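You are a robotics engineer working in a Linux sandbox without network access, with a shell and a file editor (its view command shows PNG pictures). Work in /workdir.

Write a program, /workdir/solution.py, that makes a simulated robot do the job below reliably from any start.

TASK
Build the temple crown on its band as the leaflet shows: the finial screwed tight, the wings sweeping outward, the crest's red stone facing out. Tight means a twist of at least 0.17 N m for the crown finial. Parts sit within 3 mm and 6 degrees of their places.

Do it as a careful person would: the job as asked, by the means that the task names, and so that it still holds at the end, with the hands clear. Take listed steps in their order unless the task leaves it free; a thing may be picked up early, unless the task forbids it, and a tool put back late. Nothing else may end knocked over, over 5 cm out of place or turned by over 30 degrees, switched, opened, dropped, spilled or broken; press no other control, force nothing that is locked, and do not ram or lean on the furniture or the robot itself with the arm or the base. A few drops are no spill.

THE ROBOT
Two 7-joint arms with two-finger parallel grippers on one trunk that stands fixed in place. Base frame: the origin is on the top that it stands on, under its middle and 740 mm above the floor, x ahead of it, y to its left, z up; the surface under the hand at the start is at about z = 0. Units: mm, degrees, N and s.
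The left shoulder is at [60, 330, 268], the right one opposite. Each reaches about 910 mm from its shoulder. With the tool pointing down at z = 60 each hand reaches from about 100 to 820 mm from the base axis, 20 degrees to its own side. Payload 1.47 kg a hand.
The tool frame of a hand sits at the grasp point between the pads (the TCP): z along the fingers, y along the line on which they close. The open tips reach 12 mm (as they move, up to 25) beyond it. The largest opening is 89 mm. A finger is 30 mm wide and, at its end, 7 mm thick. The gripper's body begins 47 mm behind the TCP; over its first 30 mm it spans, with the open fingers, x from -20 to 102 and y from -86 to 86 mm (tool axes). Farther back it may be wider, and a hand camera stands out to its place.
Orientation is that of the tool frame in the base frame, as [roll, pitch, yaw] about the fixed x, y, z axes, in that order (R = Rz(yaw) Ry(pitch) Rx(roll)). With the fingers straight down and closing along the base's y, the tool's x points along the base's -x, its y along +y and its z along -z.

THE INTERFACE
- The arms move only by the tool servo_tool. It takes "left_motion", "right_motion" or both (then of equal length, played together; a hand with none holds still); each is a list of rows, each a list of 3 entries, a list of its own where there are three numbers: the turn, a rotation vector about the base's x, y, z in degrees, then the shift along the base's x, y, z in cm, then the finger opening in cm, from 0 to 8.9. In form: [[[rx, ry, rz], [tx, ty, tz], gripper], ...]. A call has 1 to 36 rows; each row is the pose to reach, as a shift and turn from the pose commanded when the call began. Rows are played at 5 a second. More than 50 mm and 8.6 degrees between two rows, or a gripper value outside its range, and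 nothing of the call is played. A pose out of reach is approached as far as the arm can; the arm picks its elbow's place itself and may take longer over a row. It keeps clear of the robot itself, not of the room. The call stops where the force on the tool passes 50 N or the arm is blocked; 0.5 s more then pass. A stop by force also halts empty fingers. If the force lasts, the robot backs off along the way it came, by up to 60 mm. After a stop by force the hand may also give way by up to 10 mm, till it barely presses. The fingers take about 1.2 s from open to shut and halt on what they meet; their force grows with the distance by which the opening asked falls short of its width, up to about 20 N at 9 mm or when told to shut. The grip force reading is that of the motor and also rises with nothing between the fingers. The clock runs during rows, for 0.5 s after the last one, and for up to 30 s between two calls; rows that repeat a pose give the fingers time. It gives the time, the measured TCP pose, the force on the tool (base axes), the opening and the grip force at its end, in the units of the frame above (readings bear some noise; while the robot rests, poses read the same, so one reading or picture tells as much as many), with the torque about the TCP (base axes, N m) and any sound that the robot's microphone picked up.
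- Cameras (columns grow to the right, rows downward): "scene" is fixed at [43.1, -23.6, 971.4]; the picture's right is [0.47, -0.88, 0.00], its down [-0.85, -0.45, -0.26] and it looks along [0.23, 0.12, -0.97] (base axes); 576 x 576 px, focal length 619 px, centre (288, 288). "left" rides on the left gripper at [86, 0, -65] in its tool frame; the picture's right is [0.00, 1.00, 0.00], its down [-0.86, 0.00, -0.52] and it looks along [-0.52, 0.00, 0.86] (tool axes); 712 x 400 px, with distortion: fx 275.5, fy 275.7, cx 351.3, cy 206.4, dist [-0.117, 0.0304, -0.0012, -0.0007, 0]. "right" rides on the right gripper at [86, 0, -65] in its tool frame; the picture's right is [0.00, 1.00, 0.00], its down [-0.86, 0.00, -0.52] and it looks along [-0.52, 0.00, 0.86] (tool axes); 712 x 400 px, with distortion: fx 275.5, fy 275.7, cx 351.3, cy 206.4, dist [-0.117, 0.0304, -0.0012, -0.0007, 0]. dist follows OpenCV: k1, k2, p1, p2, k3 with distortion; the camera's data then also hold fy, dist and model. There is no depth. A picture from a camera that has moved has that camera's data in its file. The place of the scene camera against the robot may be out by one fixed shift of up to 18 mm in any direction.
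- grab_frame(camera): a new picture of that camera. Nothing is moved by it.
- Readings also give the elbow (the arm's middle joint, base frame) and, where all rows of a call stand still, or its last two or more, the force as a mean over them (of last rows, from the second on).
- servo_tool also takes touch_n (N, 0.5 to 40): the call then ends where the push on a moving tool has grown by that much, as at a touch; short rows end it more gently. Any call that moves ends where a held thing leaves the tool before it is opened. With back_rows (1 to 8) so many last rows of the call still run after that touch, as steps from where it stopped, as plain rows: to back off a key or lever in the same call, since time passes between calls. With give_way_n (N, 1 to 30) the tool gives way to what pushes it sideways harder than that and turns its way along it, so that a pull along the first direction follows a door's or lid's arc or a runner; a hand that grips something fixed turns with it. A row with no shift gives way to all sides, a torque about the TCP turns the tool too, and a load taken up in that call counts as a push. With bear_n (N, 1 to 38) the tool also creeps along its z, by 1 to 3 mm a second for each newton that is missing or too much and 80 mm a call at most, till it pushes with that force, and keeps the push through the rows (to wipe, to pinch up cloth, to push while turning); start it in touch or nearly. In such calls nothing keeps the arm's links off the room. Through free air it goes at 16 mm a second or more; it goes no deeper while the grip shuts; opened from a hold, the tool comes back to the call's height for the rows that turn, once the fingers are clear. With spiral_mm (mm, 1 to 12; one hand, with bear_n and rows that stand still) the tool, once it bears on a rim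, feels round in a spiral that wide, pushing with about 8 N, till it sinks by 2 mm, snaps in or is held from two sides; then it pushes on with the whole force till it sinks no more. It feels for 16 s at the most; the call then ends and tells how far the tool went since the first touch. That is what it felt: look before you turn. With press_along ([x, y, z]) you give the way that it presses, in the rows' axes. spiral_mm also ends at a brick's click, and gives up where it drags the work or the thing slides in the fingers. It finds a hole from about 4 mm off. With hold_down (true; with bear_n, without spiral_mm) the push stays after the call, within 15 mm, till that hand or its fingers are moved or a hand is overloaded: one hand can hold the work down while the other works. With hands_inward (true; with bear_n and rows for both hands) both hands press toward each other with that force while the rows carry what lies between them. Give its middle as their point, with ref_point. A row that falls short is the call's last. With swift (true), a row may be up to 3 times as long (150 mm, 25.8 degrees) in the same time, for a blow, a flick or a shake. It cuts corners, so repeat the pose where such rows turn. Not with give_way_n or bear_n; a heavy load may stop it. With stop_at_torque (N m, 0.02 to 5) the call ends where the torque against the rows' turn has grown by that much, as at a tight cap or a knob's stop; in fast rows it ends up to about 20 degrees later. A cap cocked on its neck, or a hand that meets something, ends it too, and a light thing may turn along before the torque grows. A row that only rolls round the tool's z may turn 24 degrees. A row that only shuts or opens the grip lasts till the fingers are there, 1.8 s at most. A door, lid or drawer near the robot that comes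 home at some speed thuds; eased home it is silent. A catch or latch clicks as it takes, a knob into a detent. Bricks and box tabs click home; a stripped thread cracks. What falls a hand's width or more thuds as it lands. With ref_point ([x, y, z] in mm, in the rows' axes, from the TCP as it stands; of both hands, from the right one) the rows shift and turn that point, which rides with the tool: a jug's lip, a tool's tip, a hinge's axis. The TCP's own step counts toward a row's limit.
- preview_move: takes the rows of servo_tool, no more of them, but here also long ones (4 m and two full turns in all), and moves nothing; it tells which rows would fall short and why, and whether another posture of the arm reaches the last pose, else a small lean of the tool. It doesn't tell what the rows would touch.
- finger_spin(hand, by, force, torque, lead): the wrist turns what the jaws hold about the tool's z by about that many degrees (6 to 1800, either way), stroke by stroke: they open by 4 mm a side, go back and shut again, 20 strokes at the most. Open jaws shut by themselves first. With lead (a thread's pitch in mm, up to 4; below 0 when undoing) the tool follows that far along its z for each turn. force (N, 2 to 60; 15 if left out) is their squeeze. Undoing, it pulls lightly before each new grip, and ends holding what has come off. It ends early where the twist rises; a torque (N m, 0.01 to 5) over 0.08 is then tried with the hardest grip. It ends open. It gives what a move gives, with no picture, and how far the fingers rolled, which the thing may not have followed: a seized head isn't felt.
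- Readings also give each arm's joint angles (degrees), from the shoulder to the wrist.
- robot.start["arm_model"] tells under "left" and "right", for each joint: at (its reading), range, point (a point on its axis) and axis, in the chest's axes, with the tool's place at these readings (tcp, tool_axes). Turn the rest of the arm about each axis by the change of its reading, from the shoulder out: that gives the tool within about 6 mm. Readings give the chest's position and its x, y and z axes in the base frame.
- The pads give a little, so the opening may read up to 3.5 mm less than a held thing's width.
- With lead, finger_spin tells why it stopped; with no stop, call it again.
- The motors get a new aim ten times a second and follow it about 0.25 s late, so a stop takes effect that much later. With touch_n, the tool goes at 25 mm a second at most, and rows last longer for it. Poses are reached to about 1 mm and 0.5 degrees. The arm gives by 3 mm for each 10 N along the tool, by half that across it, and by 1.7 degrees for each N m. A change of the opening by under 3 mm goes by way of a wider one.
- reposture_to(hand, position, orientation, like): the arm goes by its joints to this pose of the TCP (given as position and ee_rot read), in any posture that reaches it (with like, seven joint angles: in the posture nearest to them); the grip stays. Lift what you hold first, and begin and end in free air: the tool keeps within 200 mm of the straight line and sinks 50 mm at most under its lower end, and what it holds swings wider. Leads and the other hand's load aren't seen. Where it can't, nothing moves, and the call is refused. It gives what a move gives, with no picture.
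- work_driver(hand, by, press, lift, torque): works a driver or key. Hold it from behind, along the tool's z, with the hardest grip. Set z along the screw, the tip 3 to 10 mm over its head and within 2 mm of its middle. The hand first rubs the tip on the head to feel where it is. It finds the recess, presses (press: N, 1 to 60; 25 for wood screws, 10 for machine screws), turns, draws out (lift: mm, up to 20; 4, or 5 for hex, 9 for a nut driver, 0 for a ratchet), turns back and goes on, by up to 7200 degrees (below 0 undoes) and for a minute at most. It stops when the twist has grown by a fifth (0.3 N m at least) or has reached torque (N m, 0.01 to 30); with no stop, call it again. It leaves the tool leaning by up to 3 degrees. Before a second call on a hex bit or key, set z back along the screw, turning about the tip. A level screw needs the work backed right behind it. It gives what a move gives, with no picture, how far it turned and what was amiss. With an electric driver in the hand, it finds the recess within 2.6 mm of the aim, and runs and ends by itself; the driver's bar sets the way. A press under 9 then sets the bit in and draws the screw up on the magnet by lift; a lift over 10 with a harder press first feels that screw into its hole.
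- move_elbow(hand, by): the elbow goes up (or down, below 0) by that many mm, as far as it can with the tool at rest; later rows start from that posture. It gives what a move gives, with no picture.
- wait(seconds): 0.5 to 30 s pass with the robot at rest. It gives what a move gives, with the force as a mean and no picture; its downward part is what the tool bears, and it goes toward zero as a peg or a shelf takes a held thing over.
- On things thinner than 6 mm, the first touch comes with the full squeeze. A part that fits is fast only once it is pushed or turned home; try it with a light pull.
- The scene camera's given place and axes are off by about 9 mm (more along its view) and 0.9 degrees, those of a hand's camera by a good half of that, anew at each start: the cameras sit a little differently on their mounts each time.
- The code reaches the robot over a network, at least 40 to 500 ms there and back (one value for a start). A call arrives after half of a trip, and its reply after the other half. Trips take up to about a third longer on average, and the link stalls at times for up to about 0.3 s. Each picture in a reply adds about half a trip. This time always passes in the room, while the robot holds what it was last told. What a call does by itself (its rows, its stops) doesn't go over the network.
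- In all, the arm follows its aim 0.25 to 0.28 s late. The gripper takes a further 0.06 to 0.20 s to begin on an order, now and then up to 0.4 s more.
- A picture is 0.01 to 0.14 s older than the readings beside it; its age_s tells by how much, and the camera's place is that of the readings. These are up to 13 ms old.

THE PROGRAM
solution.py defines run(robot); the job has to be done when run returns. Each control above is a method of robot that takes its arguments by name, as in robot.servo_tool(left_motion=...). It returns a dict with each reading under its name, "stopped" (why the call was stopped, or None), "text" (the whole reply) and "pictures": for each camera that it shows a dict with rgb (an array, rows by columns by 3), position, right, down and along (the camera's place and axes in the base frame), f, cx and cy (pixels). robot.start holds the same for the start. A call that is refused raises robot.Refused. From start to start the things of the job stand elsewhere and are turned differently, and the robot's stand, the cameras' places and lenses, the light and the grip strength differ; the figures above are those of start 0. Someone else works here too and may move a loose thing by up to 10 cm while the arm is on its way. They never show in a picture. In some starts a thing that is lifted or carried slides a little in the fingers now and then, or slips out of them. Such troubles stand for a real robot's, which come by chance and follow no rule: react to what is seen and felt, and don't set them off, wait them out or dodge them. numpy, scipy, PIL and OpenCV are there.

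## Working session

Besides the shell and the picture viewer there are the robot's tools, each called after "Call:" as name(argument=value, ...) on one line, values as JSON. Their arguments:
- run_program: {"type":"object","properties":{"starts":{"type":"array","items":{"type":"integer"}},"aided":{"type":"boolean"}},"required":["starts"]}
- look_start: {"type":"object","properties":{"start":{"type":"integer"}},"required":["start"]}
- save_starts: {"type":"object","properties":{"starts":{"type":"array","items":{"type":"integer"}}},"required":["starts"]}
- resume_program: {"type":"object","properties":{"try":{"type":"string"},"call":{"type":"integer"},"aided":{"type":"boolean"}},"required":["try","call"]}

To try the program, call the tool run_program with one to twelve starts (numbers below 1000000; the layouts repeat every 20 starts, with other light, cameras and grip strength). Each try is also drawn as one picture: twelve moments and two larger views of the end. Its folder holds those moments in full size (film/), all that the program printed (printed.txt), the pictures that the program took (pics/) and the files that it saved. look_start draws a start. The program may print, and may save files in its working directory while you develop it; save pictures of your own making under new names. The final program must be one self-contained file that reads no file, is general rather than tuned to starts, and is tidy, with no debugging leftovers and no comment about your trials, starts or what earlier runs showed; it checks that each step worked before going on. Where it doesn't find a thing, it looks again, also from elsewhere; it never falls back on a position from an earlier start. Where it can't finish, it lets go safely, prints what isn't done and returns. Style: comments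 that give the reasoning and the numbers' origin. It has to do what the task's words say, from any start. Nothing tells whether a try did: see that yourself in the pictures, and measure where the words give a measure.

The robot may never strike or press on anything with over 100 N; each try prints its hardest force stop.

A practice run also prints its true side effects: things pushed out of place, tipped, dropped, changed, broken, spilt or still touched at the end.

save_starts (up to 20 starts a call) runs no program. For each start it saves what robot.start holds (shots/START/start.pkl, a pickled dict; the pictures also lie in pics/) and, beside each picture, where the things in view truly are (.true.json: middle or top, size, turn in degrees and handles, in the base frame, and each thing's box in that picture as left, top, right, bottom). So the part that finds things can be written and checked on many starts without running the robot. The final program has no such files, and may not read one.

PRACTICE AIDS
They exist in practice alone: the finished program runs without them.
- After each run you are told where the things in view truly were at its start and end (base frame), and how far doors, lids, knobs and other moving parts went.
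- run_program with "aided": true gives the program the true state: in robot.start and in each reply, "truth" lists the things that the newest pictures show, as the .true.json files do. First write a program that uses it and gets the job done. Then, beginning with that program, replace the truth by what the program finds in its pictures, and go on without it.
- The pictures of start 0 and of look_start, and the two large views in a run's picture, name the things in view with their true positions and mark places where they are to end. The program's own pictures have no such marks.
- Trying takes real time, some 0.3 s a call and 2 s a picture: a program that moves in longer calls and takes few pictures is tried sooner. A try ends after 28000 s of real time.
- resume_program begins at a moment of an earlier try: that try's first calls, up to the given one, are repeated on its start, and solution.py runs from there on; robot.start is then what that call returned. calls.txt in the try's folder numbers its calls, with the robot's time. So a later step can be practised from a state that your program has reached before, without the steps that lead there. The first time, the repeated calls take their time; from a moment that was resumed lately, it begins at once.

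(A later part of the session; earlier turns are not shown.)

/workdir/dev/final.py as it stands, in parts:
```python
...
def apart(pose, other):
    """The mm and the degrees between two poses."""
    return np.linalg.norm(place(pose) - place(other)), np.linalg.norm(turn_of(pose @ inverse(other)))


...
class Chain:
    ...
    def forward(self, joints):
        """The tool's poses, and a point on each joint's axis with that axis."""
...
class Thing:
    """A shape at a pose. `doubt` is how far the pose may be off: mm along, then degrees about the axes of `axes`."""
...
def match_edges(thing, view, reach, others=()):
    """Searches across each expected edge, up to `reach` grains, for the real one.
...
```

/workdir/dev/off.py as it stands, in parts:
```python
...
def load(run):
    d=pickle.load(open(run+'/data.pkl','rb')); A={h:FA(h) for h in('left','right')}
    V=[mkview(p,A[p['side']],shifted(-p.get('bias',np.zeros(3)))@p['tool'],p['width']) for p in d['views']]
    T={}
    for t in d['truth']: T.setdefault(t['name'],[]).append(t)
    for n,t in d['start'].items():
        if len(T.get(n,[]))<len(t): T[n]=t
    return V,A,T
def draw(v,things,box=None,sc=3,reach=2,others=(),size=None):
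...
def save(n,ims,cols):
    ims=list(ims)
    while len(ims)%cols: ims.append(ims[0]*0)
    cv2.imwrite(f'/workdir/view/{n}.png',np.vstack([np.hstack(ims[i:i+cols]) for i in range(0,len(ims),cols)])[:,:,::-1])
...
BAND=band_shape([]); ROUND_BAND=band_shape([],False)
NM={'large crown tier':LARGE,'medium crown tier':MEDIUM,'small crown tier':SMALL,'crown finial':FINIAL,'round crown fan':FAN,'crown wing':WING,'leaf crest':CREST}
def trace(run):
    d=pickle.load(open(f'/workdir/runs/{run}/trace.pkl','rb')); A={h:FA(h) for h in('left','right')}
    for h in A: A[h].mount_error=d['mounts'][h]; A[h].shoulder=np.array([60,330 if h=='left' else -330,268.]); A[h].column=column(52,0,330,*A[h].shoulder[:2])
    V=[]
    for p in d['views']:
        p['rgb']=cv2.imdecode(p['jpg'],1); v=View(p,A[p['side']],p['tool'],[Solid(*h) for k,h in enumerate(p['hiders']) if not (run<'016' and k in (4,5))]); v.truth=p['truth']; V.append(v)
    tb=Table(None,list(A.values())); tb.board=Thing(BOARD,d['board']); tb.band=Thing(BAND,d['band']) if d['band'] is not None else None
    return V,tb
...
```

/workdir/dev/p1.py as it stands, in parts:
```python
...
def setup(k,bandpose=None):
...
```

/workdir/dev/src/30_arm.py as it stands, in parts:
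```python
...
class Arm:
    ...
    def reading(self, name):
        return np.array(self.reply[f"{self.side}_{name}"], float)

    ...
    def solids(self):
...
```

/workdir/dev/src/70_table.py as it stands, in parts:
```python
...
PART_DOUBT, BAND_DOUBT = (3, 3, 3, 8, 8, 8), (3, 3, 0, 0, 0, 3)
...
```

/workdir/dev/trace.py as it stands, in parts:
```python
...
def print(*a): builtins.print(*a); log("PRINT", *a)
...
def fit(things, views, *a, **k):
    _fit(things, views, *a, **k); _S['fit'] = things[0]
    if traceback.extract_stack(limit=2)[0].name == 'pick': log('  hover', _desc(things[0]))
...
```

```bash
cd /workdir; dev/lg 022_start0 | head -40; echo; W=260 dev/lg 022_start7 | grep -B6 -A3 'TROUBLE'
```

```text
 77   127   13 band [300.1  64.1  85. ] tilt 0 yaw 149 sup 0.84 | err [0.1 0.1 0. ] true tilt 0 yaw 149.0 board [320.1  50.1   0. ] 0.89 [array([-1.9,  2.2, -9.2,  0.1,  0.5,  0.1]), array([-3.5, -1.7,  9.1, -0.5,  0.3, -0.3])]
 87   147   13 find_parts views [0, 1, 2, 3, 4, 5, 6, 7, 8, 9, 10, 11, 12, 13, 14, 15, 16, 17]
 87   147   13   at seat None
 90   183   97 PLAN large tier right 19.7 w58 grip [-3.   0.  28.3] z [0.64, -0.0, -0.77] x [0.77, 0.0, 0.64] tool [277.1 310.5  40.5] heading 110 [  56.   43.   14.   98.   61.   21. -101.]
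 90   183   97     route 2 right [ 230.6 -769.6  290.5] [277.1 310.5 273.9] [-62.  -2.  -7. 108.  -0.  73. -39.] [ 61.  21.   5.  95.  41.  42. -71.]
 95   195   97   hover large tier [276.2 312.7  27.7] tilt 0 yaw -70 sup 0.77 | err [ 0.2 -0.3 -0.3] true tilt 0 yaw 8.0
105   210   97   picked w 58.0 19.4 view 18
114   229   98   held views [19, 20] w 58.0 kept sup 0.65 foot moved [ 0.   0.2 -0.2] turn [ 0.  -0.3 -0.1] large tier [330.3 -59.9 246.1] tilt 0 yaw 90 sup 0.65 | err [ 0.3 -0.9  0.1] true tilt 0 yaw -12.0
123   243   98     servo_tool right {'touch_n': 4} [301.2  61.8 185.4] w 58.0 F [0.3, -0.7, -0.7] | stopped in row 4 (right hand): the force on the tool changed by as much as was asked; the commanded pose now lies on the row's lin
124   256   98     servo_tool right {'bear_n': 8, 'spiral_mm': 3, 'press_along': [0, 0, -1]} [301.5  61.7 105.8] w 58.0 F [0.0, 0.2, -1.0] | 
125   258   98     servo_tool right {'touch_n': 7} [302.2  61.2  95. ] w 58.0 F [-0.2, 0.2, -0.3] | stopped in row 4 (right hand): the force on the tool changed by as much as was asked; the commanded pose now lies on the row's lin
125   258   98   inserted off [1.  0.2 0.5] F [-0.2  0.2 -0.3] [  44.    9.    1.  137.   65.   43. -126.]
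143   287   99   at seat ('large tier [300.3  64.4  81.9] tilt 0 yaw 149 sup 0.69 | err [ 0.3  0.4 -0.1] true tilt 0 yaw 17.0', 'off', array([-0.2, -0.5,  0.4]))
146   293  101 PLAN medium tier right 16.6 w46 grip [ 1.3  0.  30.1] z [-0.5, -0.0, -0.87] x [0.87, 0.0, -0.5] tool [142.2 206.4  37. ] heading -26 [ 78.  24.   3. 125.  11.  17.  97.]
146   293  101     REFUSED reposture_to it found no way there; nothing moved {'hand': array('right', dtype='<U5'), 'position': array([141.1, 204.2, 279.5]), 'orientation': array([-168. ,    8.5,  -25.8]), 'like': array([ 79.6,   1
146   293  101 TROUBLE in travel the right arm cannot reach its goal
146   293  101 PRINT Trouble: the right arm cannot reach its goal
196   378  104 find_parts views [25, 26, 27, 28, 29, 30, 31, 32, 33, 34, 35]
196   378  104   at seat None
199   394  115 PLAN medium tier right 16.6 w46 grip [ 1.3  0.  30.1] z [-0.5, -0.0, -0.87] x [0.87, 0.0, -0.5] tool [141.9 206.4  37. ] heading -26 [ 78.  24.   3. 125.  11.  17.  97.]
199   394  115     REFUSED reposture_to it found no way there; nothing moved {'hand': array('right', dtype='<U5'), 'position': array([140.8, 204.2, 279.5]), 'orientation': array([-168. ,    8.5,  -25.5]), 'like': array([ 79.6,   1
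199   394  115 TROUBLE in travel the right arm cannot reach its goal
199   394  115 PRINT Trouble: the right arm cannot reach its goal
249   478  118 find_parts views [36, 37, 38, 39, 40, 41, 42, 43, 44, 45, 46]
249   478  119   at seat None
252   492  129 PLAN medium tier right 16.6 w46 grip [ 1.3  0.  30.1] z [-0.5, -0.0, -0.87] x [0.87, 0.0, -0.5] tool [142.3 206.2  37.3] heading -25 [ 78.  24.   3. 125.  11.  17.  96.]
252   492  129     REFUSED reposture_to it found no way there; nothing moved {'hand': array('right', dtype='<U5'), 'position': array([141.2, 204. , 279.5]), 'orientation': array([-168. ,    8.5,  -25.4]), 'like': array([ 79.6,   1
252   492  129 TROUBLE in travel the right arm cannot reach its goal
252   492  129 PRINT Trouble: the right arm cannot reach its goal
302   575  131 find_parts views [47, 48, 49, 50, 51, 52, 53, 54, 55, 56, 57]
302   575  132   at seat None
305   589  142 PLAN medium tier right 16.6 w46 grip [ 1.3  0.  30.1] z [-0.5, -0.0, -0.87] x [0.87, 0.0, -0.5] tool [142.  206.3  37.3] heading -25 [ 78.  24.   3. 125.  11.  17.  96.]
305   589  142     REFUSED reposture_to it found no way there; nothing moved {'hand': array('right', dtype='<U5'), 'position': array([140.9, 204.1, 279.5]), 'orientation': array([-168. ,    8.5,  -25.4]), 'like': array([ 79.6,   1
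305   589  142 TROUBLE in travel the right arm cannot reach its goal
305   589  142 PRINT Trouble: the right arm cannot reach its goal
356   676  146 find_parts views [58, 59, 60, 61, 62, 63, 64, 65, 66, 67, 68]
356   676  146   at seat None
359   692  157 PLAN medium tier right 16.6 w46 grip [ 1.3  0.  30.1] z [-0.5, -0.0, -0.87] x [0.87, 0.0, -0.5] tool [142.2 206.2  37.4] heading -26 [ 78.  24.   3. 125.  11.  17.  97.]
359   692  157     REFUSED reposture_to it found no way there; nothing moved {'hand': array('right', dtype='<U5'), 'position': array([141. , 204. , 279.5]), 'orientation': array([-167.9,    8.3,  -25.5]), 'like': array([ 79.7,   1
359   692  157 TROUBLE in travel the right arm cannot reach its goal

236   358  106   held views [32, 33] w 31.9 kept sup 0.56 foot moved [0.2 0.1 0. ] turn [0.1 0.6 0. ] small tier [330.7  60.8 241.7] tilt 1 yaw 90 sup 0.57 | err [-0.3 -0.2 -0.3] true tilt 2 yaw -91.0
247   371  106     servo_tool left {'touch_n': 7} [260.2 -51.3 151.4] w 31.9 F [-0.6, 0.4, 1.5] | stopped in row 8 (left hand): the force on the tool changed by as much as was asked; the commanded pose now lies on the row's line, as far along as the tool got
247   371  106   inserted off [ 0.4 -0.4  0.2] F [-0.6  0.4  1.5] [ 58.  -2.   4. 133.   1.  49. 137.]
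265   396  107   at seat ('small tier [260.3 -50.3 136. ] tilt 1 yaw -90 sup 0.74 | err [ 0.3 -0.3 -0. ] true tilt 0 yaw -106.0', 'off', array([0.4, 0.1, 0.5]))
268   402  108 PLAN finial right 18.9 w24 grip [ 1.2  0.  31.6] z [-0.5, -0.0, -0.87] x [0.87, 0.0, -0.5] tool [163.2 234.9  44. ] heading -83 [ 53.  30.  29. 128.  25.  -4. 132.]
269   408  108     reposture_to right {} [203.3 205.8 268.9] w 88.8 F [-1.3, 1.4, 0.6] | stops so far: 1 / stopped (left hand): the arm was blocked (arm near the other arm); the commanded pose is now the measured one
269   408  108 TROUBLE in travel the right arm was stopped on its way: stopped (left hand): the arm was blocked (arm near the other arm); the commanded pose is now the measured one
269   408  108 PRINT Trouble: the right arm was stopped on its way: stopped (left hand): the arm was blocked (arm near the other arm); the commanded pose is now the measured one
320   480  111 find_parts views [38, 39, 40, 41, 42, 43, 44, 45, 46, 47, 48]
320   480  111   at seat None
--
332   506  123 no view left (array([162.9, 236.3,  25. ]), np.float64(92.6902523357762), -5, np.int64(235))
338   518  123 no view right (array([162.9, 236.3,  25. ]), np.float64(79.7172061751484), -5, np.int64(235))
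338   518  123 no view right (array([162.9, 236.3,  25. ]), np.float64(169.71720617514842), -5, np.int64(235))
338   518  128   tumbled [49, 50, 51] finial [163.  236.2  33.3] tilt 2 yaw 0 sup 0.61 | err [-0.   0.2  0.3] true tilt 0 yaw -48.0
341   528  129 PLAN finial right 18.8 w24 grip [ 1.2  0.  31.6] z [-0.5, -0.0, -0.87] x [0.87, 0.0, -0.5] tool [163.6 234.9  43.8] heading -80 [ 68.  28.  14. 122.  64.   6.  97.]
341   528  129     REFUSED reposture_to it found no way there; nothing moved {'hand': array('right', dtype='<U5'), 'position': array([164. , 235. , 274.7]), 'orientation': array([177.9,  31. , -79.8]), 'like': array([ 76. ,   1.3,   0.2, 118.2,  25. ,  35.1, 1
341   528  129 TROUBLE in travel the right arm cannot reach its goal
341   528  129 PRINT Trouble: the right arm cannot reach its goal
391   596  132 find_parts views [52, 53, 54, 55, 56, 57, 58, 59, 60, 61, 62]
391   596  132   at seat None
```

```bash
cd /workdir && W=200 dev/lg 022_start1 | grep -v 'PRINT\|find_parts\|at seat None'
```

```text
 77   112   12 band [244.9 -36.9  85. ] tilt 0 yaw -80 sup 0.83 | err [-0.1  0.1 -0. ] true tilt 0 yaw -80.0 board [319.8 -49.9  -0. ] 0.83 [array([ 0.3, -2. , -7.6,  0.1,  0.1, -0.3]), array([-1.9, -
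 90   166   96 PLAN large tier right 18.9 w58 grip [-5.6  0.  27.6] z [0.77, -0.0, -0.64] x [0.64, 0.0, 0.77] tool [168.3 195.1  40. ] heading 141 [  57.   31.    7.  119.   73.   48. -139.]
 94   174   96   hover large tier [164.1 198.8  28. ] tilt 1 yaw -39 sup 0.77 | err [ 0.1 -0.2 -0. ] true tilt 0 yaw -70.0
111   194   96   picked w 55.9 27.2 view 18
112   196   96     servo_tool right {} [168.3 194.6 281.5] w 0.0 F [-0.6, 0.7, -0.5] | stopped in row 5 (right hand): the held thing left the tool; the commanded pose is now the measured one
112   196   96 TROUBLE in travel the right arm was stopped on its way: stopped in row 5 (right hand): the held thing left the tool; the commanded pose is now the measured one
166   293  111 PLAN large tier right 18.6 w58 grip [-5.6  0.  27.6] z [0.77, -0.0, -0.64] x [0.64, 0.0, 0.77] tool [173.5 208.6  39.7] heading 122 [  64.   27.    5.  124.   96.   37. -141.]
170   302  111   hover large tier [170.8 212.6  27.6] tilt 0 yaw 2 sup 0.71 | err [-0.2 -0.4 -0.4] true tilt 0 yaw -74.0
179   314  111   picked w 58.0 27.4 view 30
188   329  113   held views [31, 32] w 57.1 kept sup 0.54 foot moved [-0.2  0.1  0. ] turn [0.1 0.3 0.1] large tier [330.6 -60.2 244.7] tilt 0 yaw 90 sup 0.54 | err [ 0.6 -0.2  0.7] true tilt 1 yaw -1
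193   334  113   refit False [33] band [245. -37.  85.] tilt 0 yaw -80 sup 0.81 | err [ 0.  0. -0.] true tilt 0 yaw -80.0
218   368  116     route 2 left [206.5 -63.9 268.4] [266.3 -78.7 268.4] [ 68. -10.   4. 121.  -4.  71. -72.] [ 63.   0.   0. 109.   0.  76.  -0.]
233   386  119 band [245.  -36.9  85. ] tilt 0 yaw -80 sup 0.81 | err [0.  0.1 0. ] true tilt 0 yaw -80.0 board [320.  -49.8  -0. ] 0.83 [array([ 0.3, -2. , -7.6,  0.1,  0.1, -0.3]), array([-1.9, -1.8
236   393  119     route 2 left [255.1   9.7 267.2] [300.1 -37.9 313. ] [ 54. -22.   2. 134.   5.  66. 131.] [ 63. -34.  -7. 153.  20.  18. 149.]
243   403  120   held views [42, 43] w 57.1 kept sup 0.60 foot moved [-0.2  0.1 -0.2] turn [-0.1 -0.3 -0.1] large tier [ 329.5 -120.8  245.7] tilt 0 yaw 90 sup 0.63 | err [0.5 0.2 0.7] true tilt 1 yaw
248   408  120   refit False [44] band [245.  -36.9  85. ] tilt 0 yaw -80 sup 0.81 | err [0.  0.1 0. ] true tilt 0 yaw -80.0
257   423  120     servo_tool right {'touch_n': 7} [247.9 -40.8  94.1] w 57.1 F [-0.7, 0.0, -0.5] | stopped in row 22 (right hand): the force on the tool changed by as much as was asked; the commanded
257   423  120   inserted off [-0.3  0.3  0.3] F [-0.7  0.  -0.5] [  32.    0.   -2.  150.   61.   60. -146.]
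275   449  121   at seat ('large tier [244.6 -36.4  81.8] tilt 0 yaw -80 sup 0.69 | err [-0.4  0.6 -0.2] true tilt 0 yaw -73.0', 'off', array([-0.4, -0.4,  0.3]))
278   455  123 PLAN medium tier right 22.7 w46 grip [ 0.   0.  25.7] z [0.0, -0.0, -1.0] x [1.0, 0.0, 0.0] tool [450.9 -13.7  38.2] heading 146 [  39.   23.    0.  121.    1.   36. -107.]
282   464  123   hover medium tier [450.1 -13.5  26. ] tilt 0 yaw -34 sup 0.04 | err [74.1 30.5  0. ] true tilt 0 yaw -64.0
282   464  123 TROUBLE in pick the medium tier is no longer where it was
337   558  138 PLAN medium tier left 22.7 w46 grip [ 0.   0.  25.7] z [0.0, -0.0, -1.0] x [1.0, 0.0, 0.0] tool [376.4 -44.1  37.9] heading -152 [  50.   21.   -0.  124.   -1.   35. -102.]
341   567  138   hover medium tier [376.6 -44.1  25.7] tilt 0 yaw -152 sup 0.84 | err [ 0.6 -0.1 -0.3] true tilt 0 yaw -64.0
356   586  138   picked w 44.7 27.0 view 60
358   592  138     reposture_to left {} [358.3   4.1 282.6] w 0.0 F [-0.2, -0.3, -0.3] | heard: thud / stopped (left hand): the held thing left the tool; the commanded pose is now the measured one
358   592  138 TROUBLE in travel the left arm was stopped on its way: stopped (left hand): the held thing left the tool; the commanded pose is now the measured one
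414   691  156 PLAN medium tier left 22.7 w46 grip [ 0.   0.  25.7] z [0.0, -0.0, -1.0] x [1.0, 0.0, 0.0] tool [368.8 -21.8  37.8] heading -57 [ 49.  18.  -0. 129.  -1.  34.  -8.]
418   700  156   hover medium tier [368.6 -21.6  25.6] tilt 1 yaw -87 sup 0.81 | err [-0.4  0.4 -0.4] true tilt 0 yaw -5.0
432   717  157   picked w 39.5 1.3 view 72
433   718  157     servo_tool left {} [369.  -21.5  66. ] w 0.2 F [0.6, -1.2, 0.1] | stopped in row 2 (left hand): the held thing left the tool; the commanded pose is now the measured one
433   718  157 TROUBLE in travel the left arm was stopped on its way: stopped in row 2 (left hand): the held thing left the tool; the commanded pose is now the measured one
488   814  173 PLAN medium tier left 22.7 w46 grip [ 0.   0.  25.7] z [0.0, -0.0, -1.0] x [1.0, 0.0, 0.0] tool [367.7 -22.6  38. ] heading -138 [ 49.  18.  -0. 129.  -1.  33. -89.]
492   822  173   hover medium tier [368.1 -22.6  25.8] tilt 0 yaw -138 sup 0.84 | err [ 0.1  0.4 -0.2] true tilt 0 yaw -1.0
502   835  173   picked w 45.8 27.1 view 84
513   856  174   held views [85, 86] w 45.6 kept sup 0.58 foot moved [0.  0.1 0. ] turn [ 0.1  0.2 -0. ] medium tier [330.7  59.5 243.5] tilt 0 yaw 90 sup 0.53 | err [-0.3 -0.5  0.5] true tilt 1 yaw -
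527   877  174     servo_tool left {'touch_n': 7} [245.4 -36.8 123. ] w 45.6 F [0.4, 0.3, 1.0] | stopped in row 15 (left hand): the force on the tool changed by as much as was asked; the commanded pos
527   877  174   inserted off [ 0.3 -0.2  0.5] F [0.4 0.3 1. ] [ 61.  -2.   2. 138.   0.  44. -32.]
545   900  175   at seat ('medium tier [245.3 -36.8 110.9] tilt 0 yaw -80 sup 0.80 | err [ 0.3  0.2 -0.1] true tilt 0 yaw 47.0', 'off', array([-0.2,  0.2,  0.4]))
548   906  177 PLAN small tier right 20.0 w33 grip [-3.6  0.  30. ] z [-0.26, -0.0, -0.97] x [0.97, 0.0, -0.26] tool [ 189.3 -181.    42.2] heading 37 [ 47. -19.  -1. 170.   5.  44.   6.]
552   914  177   hover small tier [ 191.8 -179.1   23.6] tilt 1 yaw -8 sup 0.81 | err [-0.2 -0.1 -0.4] true tilt 0 yaw -120.0
559   925  177   picked w 32.9 27.8 view 91
570   943  178   held views [92, 93] w 32.4 kept sup 0.59 foot moved [-0.   0.  -0.1] turn [-0.1  0.2  0. ] small tier [329.6 -60.4 242.5] tilt 0 yaw -90 sup 0.60 | err [-0.4 -0.4  0.5] true tilt 1 ya
584   962  178     servo_tool right {'touch_n': 7} [245.2 -40.6 154.1] w 32.2 F [0.3, 0.5, 0.3] | stopped in row 8 (right hand): the force on the tool changed by as much as was asked; the commanded po
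584   962  178   inserted off [0.1 0.1 0.2] F [0.3 0.5 0.3] [ 59.  -8.   2. 136.  -6.  65. -21.]
602   988  179   at seat ('small tier [245.3 -37.7 135.7] tilt 1 yaw -80 sup 0.75 | err [ 0.3  0.3 -0.3] true tilt 0 yaw -67.0', 'off', array([0.6, 0.2, 0.2]))
605   993  180 PLAN finial left 22.7 w24 grip [-4.3  0.  30.4] z [-0.26, -0.0, -0.97] x [0.97, 0.0, -0.26] tool [431.1 229.2  43.5] heading -115 [ 22.   5.  -1. 147. -35.  31. -64.]
609  1000  180   hover finial [429.6 225.8  33.9] tilt 2 yaw -130 sup 0.74 | err [-0.4 -0.2  0.9] true tilt 0 yaw -70.0
627  1020  180   picked w 24.5 28.4 view 98
638  1041  181   held views [99, 100] w 24.5 kept sup 0.46 foot moved [ 0.3 -0.   0.4] turn [ 0.1 -0.8 -0. ] finial [329.4  61.1 250.8] tilt 1 yaw 90 sup 0.30 | err [0.4 0.1 0.8] true tilt 3 yaw 136.0
646  1052  182     servo_tool left {'touch_n': 4} [244.5 -42.1 188.4] w 24.5 F [-0.2, -0.5, -0.1] | stopped in row 5 (left hand): the force on the tool changed by as much as was asked; the commanded p
647  1059  182     servo_tool left {'bear_n': 8, 'spiral_mm': 3, 'press_along': [0, 0, -1]} [244.2 -42.6 183.8] w 24.5 F [1.8, -0.6, 0.3] | the left tool went since the first touch: [-0.1, 0.1, -0.4] 
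647  1059  182   inserted off [-0.3 -1.2 -0.1] F [ 1.8 -0.6  0.3] [ 56. -15.   4. 144.  14.  40. 136.]
665  1085  183   at seat ('finial [244.9 -36.9 174.7] tilt 0 yaw -80 sup 0.70 | err [-0.1  0.1  0.7] true tilt 0 yaw 138.0', 'off', array([-0.2,  0.1,  6.7]))
676  1166  183     finger_spin left {'by': 1800, 'force': 15, 'torque': 0.25, 'lead': 1.5} [245.  -37.  179.1] w 37.5 F [0.1, -0.8, 1.2] | fingers rolled: 1050.0 / strokes: 7
677  1227  183     finger_spin left {'by': 1800, 'force': 15, 'torque': 0.25, 'lead': 1.5} [245.1 -36.7 175.5] w 37.5 F [0.0, 0.5, 0.2] | fingers rolled: 900.0 / strokes: 6
678  1262  183     finger_spin left {'by': 1800, 'force': 15, 'torque': 0.25, 'lead': 1.5} [245.3 -37.  175. ] w 37.0 F [1.1, 0.2, -0.3] | fingers rolled: 209.0 / strokes: 4 / stopped: the twist at th
696  1286  184   at seat ('finial [244.9 -37.  168.2] tilt 0 yaw -80 sup 0.67 | err [-0.1  0.   0.2] true tilt 0 yaw 116.0', 'off', array([-0.1, -0.1,  0.2]))
699  1292  187 PLAN fan right 22.8 w82 grip [ 0.  -1.7 57.7] z [-0.0, 0.34, -0.94] x [0.0, -0.94, -0.34] tool [ 356.6 -250.    70.8] heading 0 [ 12.   0.   0. 144.   6.  55.   7.]
703  1300  187   hover fan [ 354.8 -249.9   60.1] tilt 1 yaw 90 sup 0.76 | err [-0.2  0.1  0.1] true tilt 0 yaw -90.0
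712  1313  187   picked w 81.6 27.4 view 109
720  1329  188   held views [110, 111] w 81.6 kept sup 0.64 foot moved [0.3 0.6 0.2] turn [-0.4  0.2  0.1] fan [329.7 -59.9 276.2] tilt 1 yaw 0 sup 0.68 | err [-0.3  0.1  0.2] true tilt 1 yaw -180.0
732  1344  188     servo_tool right {'touch_n': 7} [286.5 -30.1 105.5] w 81.6 F [-0.1, 0.4, 0.6] | stopped in row 3 (right hand): the force on the tool changed by as much as was asked; the commanded p
732  1344  188   inserted off [0.6 0.1 0.7] F [-0.1  0.4  0.6] [ 47.   5.  -0. 132.  14.  60.  27.]
749  1365  189   at seat ('fan [284.8 -30.4  93.8] tilt 1 yaw -80 sup 0.79 | err [-0.2 -0.4 -0.2] true tilt 0 yaw -80.0', 'off', array([ 0.1, -0. , -0.2]))
752  1370  192 PLAN wing right 19.4 w4 grip [15.4 -0.  51.1] z [-0.64, 0.0, -0.77] x [-0.77, 0.0, 0.64] tool [ 275.  -315.1   64.8] heading 91 [ -25.  -15.   -2.  167.   42.   57. -151.]
756  1379  192   hover wing [ 274.9 -305.3   45.6] tilt 0 yaw -89 sup 0.86 | err [-0.1 -0.3 -0.4] true tilt 0 yaw -90.0
770  1396  192   picked w 3.9 24.8 view 116
778  1411  193   held views [117] w 3.9 kept sup 0.01 foot moved [-13.1   0.1  17.2] turn [-0.1 -0.  -0. ] wing [334.7 -60.8 242.6] tilt 0 yaw 0 sup 0.70 | err [-0.3  0.2 -0.4] true tilt 0 yaw 0.0
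787  1424  193     servo_tool right {'touch_n': 7} [256.3 -99.3 120. ] w 3.9 F [0.1, -0.3, 0.3] | stopped in row 3 (right hand): the force on the tool changed by as much as was asked; the commanded po
787  1424  193   inserted off [0.1 1.4 0.2] F [ 0.1 -0.3  0.3] [  46.  -31.  -17.  171.   56.   36. -115.]
805  1449  194   at seat ('wing [254.  -88.7  78.2] tilt 1 yaw -79 sup 0.84 | err [-0.   0.3 -1.8] true tilt 0 yaw -80.0', 'off', array([-0.1, -0.2, -0.9]))
808  1454  196 PLAN wing right 19.5 w4 grip [15.4  0.  51.1] z [-0.64, -0.0, -0.77] x [0.77, 0.0, -0.64] tool [ 274.7 -214.9   64.5] heading -91 [  4. -21.  -5. 174.  60.  46.  40.]
812  1462  196   hover wing [ 274.9 -205.4   45.4] tilt 1 yaw -90 sup 0.52 | err [-0.1 -0.4 -0.6] true tilt 0 yaw -90.0
825  1479  196   picked w 3.5 25.3 view 122
833  1494  197   held views [123] w 3.5 kept sup 0.62 foot moved [-0.1  0.   0. ] turn [-0.  0.  0.] wing [335.4 -59.9 266.6] tilt 0 yaw -0 sup 0.66 | err [ 0.4  1.1 -0.4] true tilt 0 yaw 0.0
843  1507  197     servo_tool right {'touch_n': 7} [234.4  25.5  98.7] w 3.5 F [-0.7, -0.5, 0.5] | stopped in row 3 (right hand): the force on the tool changed by as much as was asked; the commanded p
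843  1507  197   inserted off [-0.1  0.5  0.5] F [-0.7 -0.5  0.5] [ 71.  25.   3. 108. -17.  85. -18.]
861  1532  198   at seat ('wing [235.9  14.9  79.3] tilt 1 yaw 100 sup 0.86 | err [-0.1 -0.1 -0.7] true tilt 0 yaw 100.0', 'off', array([-0.2,  0.5,  0.3]))
864  1537  201 PLAN crest right 17.7 w4 grip [-16.4  -0.   64.1] z [0.64, 0.0, -0.77] x [-0.77, 0.0, -0.64] tool [ 194.7 -233.6   77. ] heading 90 [ 59. -13.   1. 162. -20.  68. -16.]
868  1546  201   hover crest [ 195.3 -249.7   46.9] tilt 0 yaw -90 sup 0.87 | err [ 0.3  0.3 -1.1] true tilt 0 yaw -90.0
881  1563  201   picked w 3.6 25.4 view 128
889  1577  201   held views [129] w 3.6 kept sup 0.73 foot moved [ 0.1 -0.   0. ] turn [ 0. -0. -0.] crest [330.2 -60.1 264.2] tilt 0 yaw 0 sup 0.73 | err [ 0.2  0.9 -0.8] true tilt 0 yaw 0.0
897  1589  202     servo_tool right {'touch_n': 7} [202.6 -27.7 110.8] w 3.6 F [-0.5, 0.0, 0.6] | stopped in row 3 (right hand): the force on the tool changed by as much as was asked; the commanded po
897  1589  202   inserted off [ 0.   0.6 -0.2] F [-0.5  0.   0.6] [ 73.  13.   2. 123. -16.  81. -16.]
915  1614  203   at seat ('crest [205.5 -43.3  80.7] tilt 0 yaw -80 sup 0.93 | err [ 0.5 -0.3 -1.3] true tilt 0 yaw -81.0', 'off', array([-0. ,  0.3, -0.3]))
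919  1620  203 END
```

```bash
cd /workdir && cat > dev/k1.py <<'E'
exec(open('/workdir/dev/p1.py').read())
b=setup(7); L,Rr=b.arms
for a in b.arms:
    j=a.reading('joint angles'); T,P,A=a.chain.forward(j[None]); print(a.side,j); print(P[0]); print(A[0]); print(a.chain.limits.T)
E
python3 dev/k1.py; ls runs/022_start7/film | head -30; grep -n "^26[6-9]\|^27[0-1]" runs/022_start7/calls.txt | cut -c1-300;  W=200 dev/lg 022_start7 | grep 'PLAN finial'
```

```text
left [-68.86  -1.36  -0.   108.24   0.01  73.12 -38.88]
[[ 59.87 330.02 267.9 ]
 [ 59.87 330.02 267.9 ]
 [ 57.34 323.51 560.83]
 [ 76.27 372.55 562.13]
 [202.47 699.25 536.8 ]
 [202.47 699.25 536.8 ]
 [229.91 770.1  439.8 ]]
[[ 0.    0.   -1.  ]
 [-0.93  0.36  0.  ]
 [ 0.01  0.02 -1.  ]
 [-0.93  0.36  0.  ]
 [-0.34 -0.89  0.29]
 [-0.93  0.36 -0.  ]
 [ 0.   -0.    1.  ]]
[[-175. -116. -175.   42. -175.  -95. -175.]
 [ 175.  118.  175.  181.  175.  178.  175.]]
right [-68.89  -1.39  -0.   108.26   0.    73.12 -38.88]
[[  60.13 -329.98  267.9 ]
 [  60.13 -329.98  267.9 ]
 [  57.57 -323.38  560.88]
 [  76.48 -372.37  562.06]
 [ 202.69 -699.04  536.82]
 [ 202.69 -699.04  536.82]
 [ 230.1  -769.97  439.8 ]]
[[ 0.    0.    1.  ]
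 [ 0.93  0.36  0.  ]
 [-0.01  0.02  1.  ]
 [ 0.93  0.36  0.  ]
 [ 0.34 -0.89 -0.29]
 [ 0.93  0.36  0.  ]
 [-0.    0.   -1.  ]]
[[-175. -116. -175.   42. -175.  -95. -175.]
 [ 175.  118.  175.  181.  175.  178.  175.]]
00_0s.png
01_48s.png
02_85s.png
03_160s.png
04_231s.png
05_333s.png
06_447s.png
07_601s.png
08_755s.png
09_937s.png
10_1048s.png
11_1199s.png
266:266 398.0 s servo_tool
267:267 402.4 s reposture_to
268:268 402.5 s grab_frame
269:269 408.3 s reposture_to
270:270 409.1 s servo_tool
271:271 413.6 s reposture_to
268   402  108 PLAN finial right 18.9 w24 grip [ 1.2  0.  31.6] z [-0.5, -0.0, -0.87] x [0.87, 0.0, -0.5] tool [163.2 234.9  44. ] heading -83 [ 53.  30.  29. 128.  25.  -4. 132.]
341   528  129 PLAN finial right 18.8 w24 grip [ 1.2  0.  31.6] z [-0.5, -0.0, -0.87] x [0.87, 0.0, -0.5] tool [163.6 234.9  43.8] heading -80 [ 68.  28.  14. 122.  64.   6.  97.]
394   601  134 PLAN finial left 18.6 w24 grip [ 1.2  0.  31.6] z [-0.5, -0.0, -0.87] x [0.87, 0.0, -0.5] tool [163.1 234.6  44.2] heading -85 [ 59. -17.   1. 170. -15.  57. -13.]
```

View /workdir/runs/022_start7/film.png

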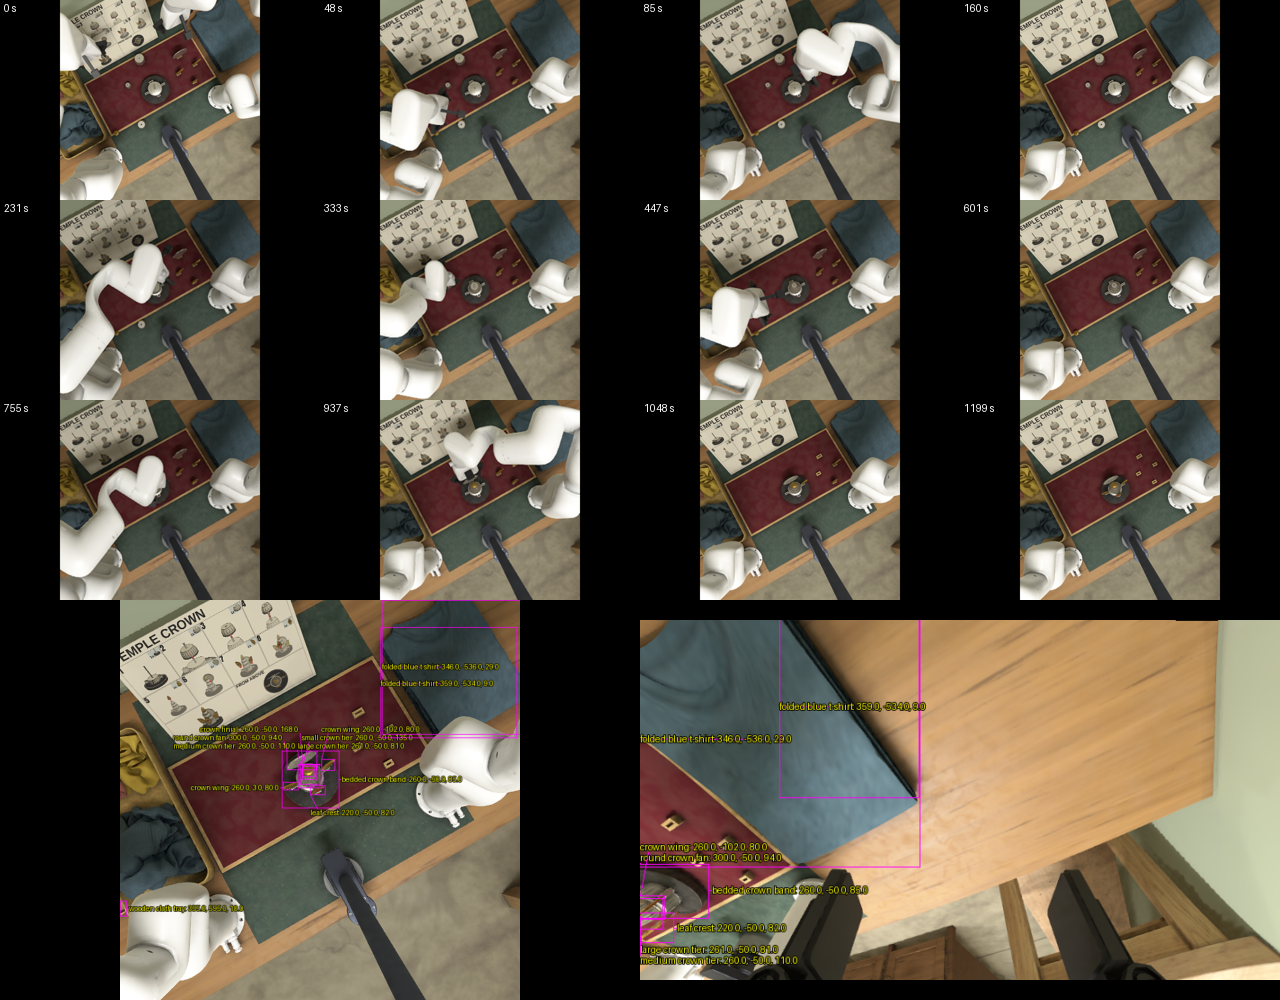

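```bash
cd /workdir && cat > dev/h5.py <<'E'
exec(open('/workdir/dev/off.py').read())
V,tb=trace(sys.argv[1]); PT={p.name:p for p in NM.values()}
ims=[]
for k in map(int,sys.argv[2:]):
    v=V[k]; n,H,w=v.picture['held']; load=Thing(PT[n],v.tool@H)
    b=Thing(BAND,tb.band.pose,BAND_DOUBT); fit([b],[v],(5,3,2,1.5),others=load.solids()); print(k,b.support,len(match_edges(b,v,2,load.solids())[0]),apart(b.pose,tb.band.pose))
    ims.append(draw(v,[b],sc=2,others=load.solids())[:,300:1124])
save('h5',ims,2)
E
python3 dev/h5.py 022_start1 33 44; W=200 dev/lg 022_start5 | grep -v 'PRINT\|find_parts\|at seat None' | tail -32
```

```text
33 0.0 0 (np.float64(0.0), np.float64(4.831048373428407e-16))
44 0.0 0 (np.float64(0.0), np.float64(4.831048373428407e-16))
559   987  143   picked w 4.3 0.1 view 74
560   988  143     servo_tool right {} [ 279.1 -217.6  143.4] w 0.0 F [2.6, 1.0, 5.8] | stopped in row 3 (right hand): the held thing left the tool; the commanded pose is now the measured one
560   988  143 TROUBLE in travel the right arm was stopped on its way: stopped in row 3 (right hand): the held thing left the tool; the commanded pose is now the measured one
617  1082  158 PLAN wing right 17.9 w4 grip [20.   0.  68.6] z [0.0, -0.0, -1.0] x [1.0, 0.0, 0.0] tool [ 275.5 -219.6   81.7] heading -89 [ 27. -32.  -0. 173.   0.  40. 116.]
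621  1091  158   hover wing [ 274.7 -205.2   45.2] tilt 0 yaw -89 sup 0.66 | err [-0.3 -0.2 -0.8] true tilt 0 yaw -89.0
638  1109  158   picked w 3.2 24.3 view 86
646  1123  158   held views [87] w 3.2 kept sup 0.64 foot moved [ 0.3  0.  -0.1] turn [-0.   0.2 -0. ] wing [335.8 -60.  261.9] tilt 0 yaw -0 sup 0.68 | err [-0.2  0.  -1.1] true tilt 0 yaw 0.0
653  1134  159     servo_tool right {'touch_n': 4} [180.6 -99.1 131.7] w 3.2 F [-1.0, 0.2, -0.2] | stopped in row 3 (right hand): the force on the tool changed by as much as was asked; the commanded p
654  1137  159     servo_tool right {'bear_n': 8, 'spiral_mm': 3, 'press_along': [0, 0, -1]} [181.3 -99.  118.9] w 3.2 F [1.1, -0.3, 1.3] | the right tool went since the first touch: [-0.5, -1.2, -11.
655  1138  159     servo_tool right {'touch_n': 7} [181.3 -98.6 118.9] w 3.2 F [-0.4, -0.8, 0.0] | stopped in row 2 (right hand): the force on the tool changed by as much as was asked; the commanded p
655  1138  159 TROUBLE in insert the wing did not come to rest at its place
661  1154  159   held views [89] w 3.2 kept sup 0.47 foot moved [2.3 0.  2.4] turn [0.  3.4 0.1] wing [336.3 -59.9 259.6] tilt 3 yaw -0 sup 0.72 | err [0.3 0.1 0.6] true tilt 4 yaw 0.0
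669  1167  160     servo_tool right {'touch_n': 7} [179.5 -99.7 117.9] w 3.2 F [0.1, -0.3, 0.8] | stopped in row 3 (right hand): the force on the tool changed by as much as was asked; the commanded po
669  1167  160   inserted off [0.9 0.  1.2] F [ 0.1 -0.3  0.8] [  64.  -36.    0.  169.   -4.   45. -127.]
687  1193  161   at seat ('wing [195.2 -95.7  78.9] tilt 0 yaw -166 sup 0.96 | err [ 0.2  0.3 -1.1] true tilt 0 yaw -166.0', 'off', array([-0.5,  0.1, -0.1]))
690  1198  163 PLAN none crest
690  1198  179 PLAN crest right 21.9 w38 grip [ 0.   9.  46.4] z [-0.0, -0.64, -0.77] x [0.0, 0.77, -0.64] tool [ 203.9 -249.7   59.2] heading 0 [ 17.  -5.  -0. 157.  11.  67.   8.]
694  1223  180   hover crest [ 195.1 -250.    46.9] tilt 0 yaw -89 sup 0.77 | err [ 0.1 -0.  -1.1] true tilt 0 yaw -90.0
705  1237  180   picked w 38.7 27.2 view 94
713  1252  181   held views [95, 96] w 38.7 kept sup 0.62 foot moved [-0.2  0.  -0.2] turn [-0.  -0.3 -0. ] crest [330.7 -60.8 272.3] tilt 0 yaw -180 sup 0.68 | err [-0.3  0.2 -0.7] true tilt 0 yaw 17
722  1264  181     servo_tool right {'touch_n': 4} [ 284.6 -200.1   71. ] w 38.7 F [0.2, -0.6, 0.6] | stopped in row 4 (right hand): the force on the tool changed by as much as was asked; the commande
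723  1267  181     servo_tool right {'bear_n': 8, 'spiral_mm': 3, 'press_along': [0, 0, -1]} [ 283.9 -201.    59.7] w 38.7 F [0.1, 0.2, 0.4] | the right tool went since the first touch: [0.0, -0.3, -9
723  1267  181   inserted off [-0.1 -2.1 -0.1] F [0.1 0.2 0.4] [ 18.  10.   1. 139.  13.  71.  11.]
725  1270  181 TROUBLE in step the crest had to be put down for a new grip
781  1362  198 PLAN crest right 15.2 w4 grip [16.4  0.  64.1] z [-0.64, -0.0, -0.77] x [0.77, 0.0, -0.64] tool [ 275.  -216.3   77. ] heading -91 [  4. -26.  -6. 175.  56.  48.  45.]
785  1372  198   hover crest [ 274.7 -199.9   46.9] tilt 0 yaw -91 sup 0.85 | err [-0.3  0.1 -1.1] true tilt 0 yaw -91.0
804  1393  199   picked w 3.5 24.8 view 108
812  1406  199   held views [109] w 3.5 kept sup 0.65 foot moved [-0.  0. -0.] turn [-0.  -0.1  0. ] crest [330.3 -59.9 263.8] tilt 0 yaw 0 sup 0.66 | err [ 0.3  0.1 -1.2] true tilt 0 yaw 0.0
819  1416  199     servo_tool right {'touch_n': 7} [ 270.  -117.2  111.1] w 3.5 F [0.4, -1.4, 1.2] | stopped in row 3 (right hand): the force on the tool changed by as much as was asked; the commanded
819  1416  199   inserted off [-0.2  0.3  0.2] F [ 0.4 -1.4  1.2] [ 31.   9.   4. 129.  13.  80.  15.]
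837  1439  200   at seat ('crest [ 255.2 -121.4   81.2] tilt 0 yaw 14 sup 0.94 | err [ 0.2 -0.4 -0.8] true tilt 0 yaw 14.0', 'off', array([-0.2,  0.5,  0.2]))
841  1447  200 END
```

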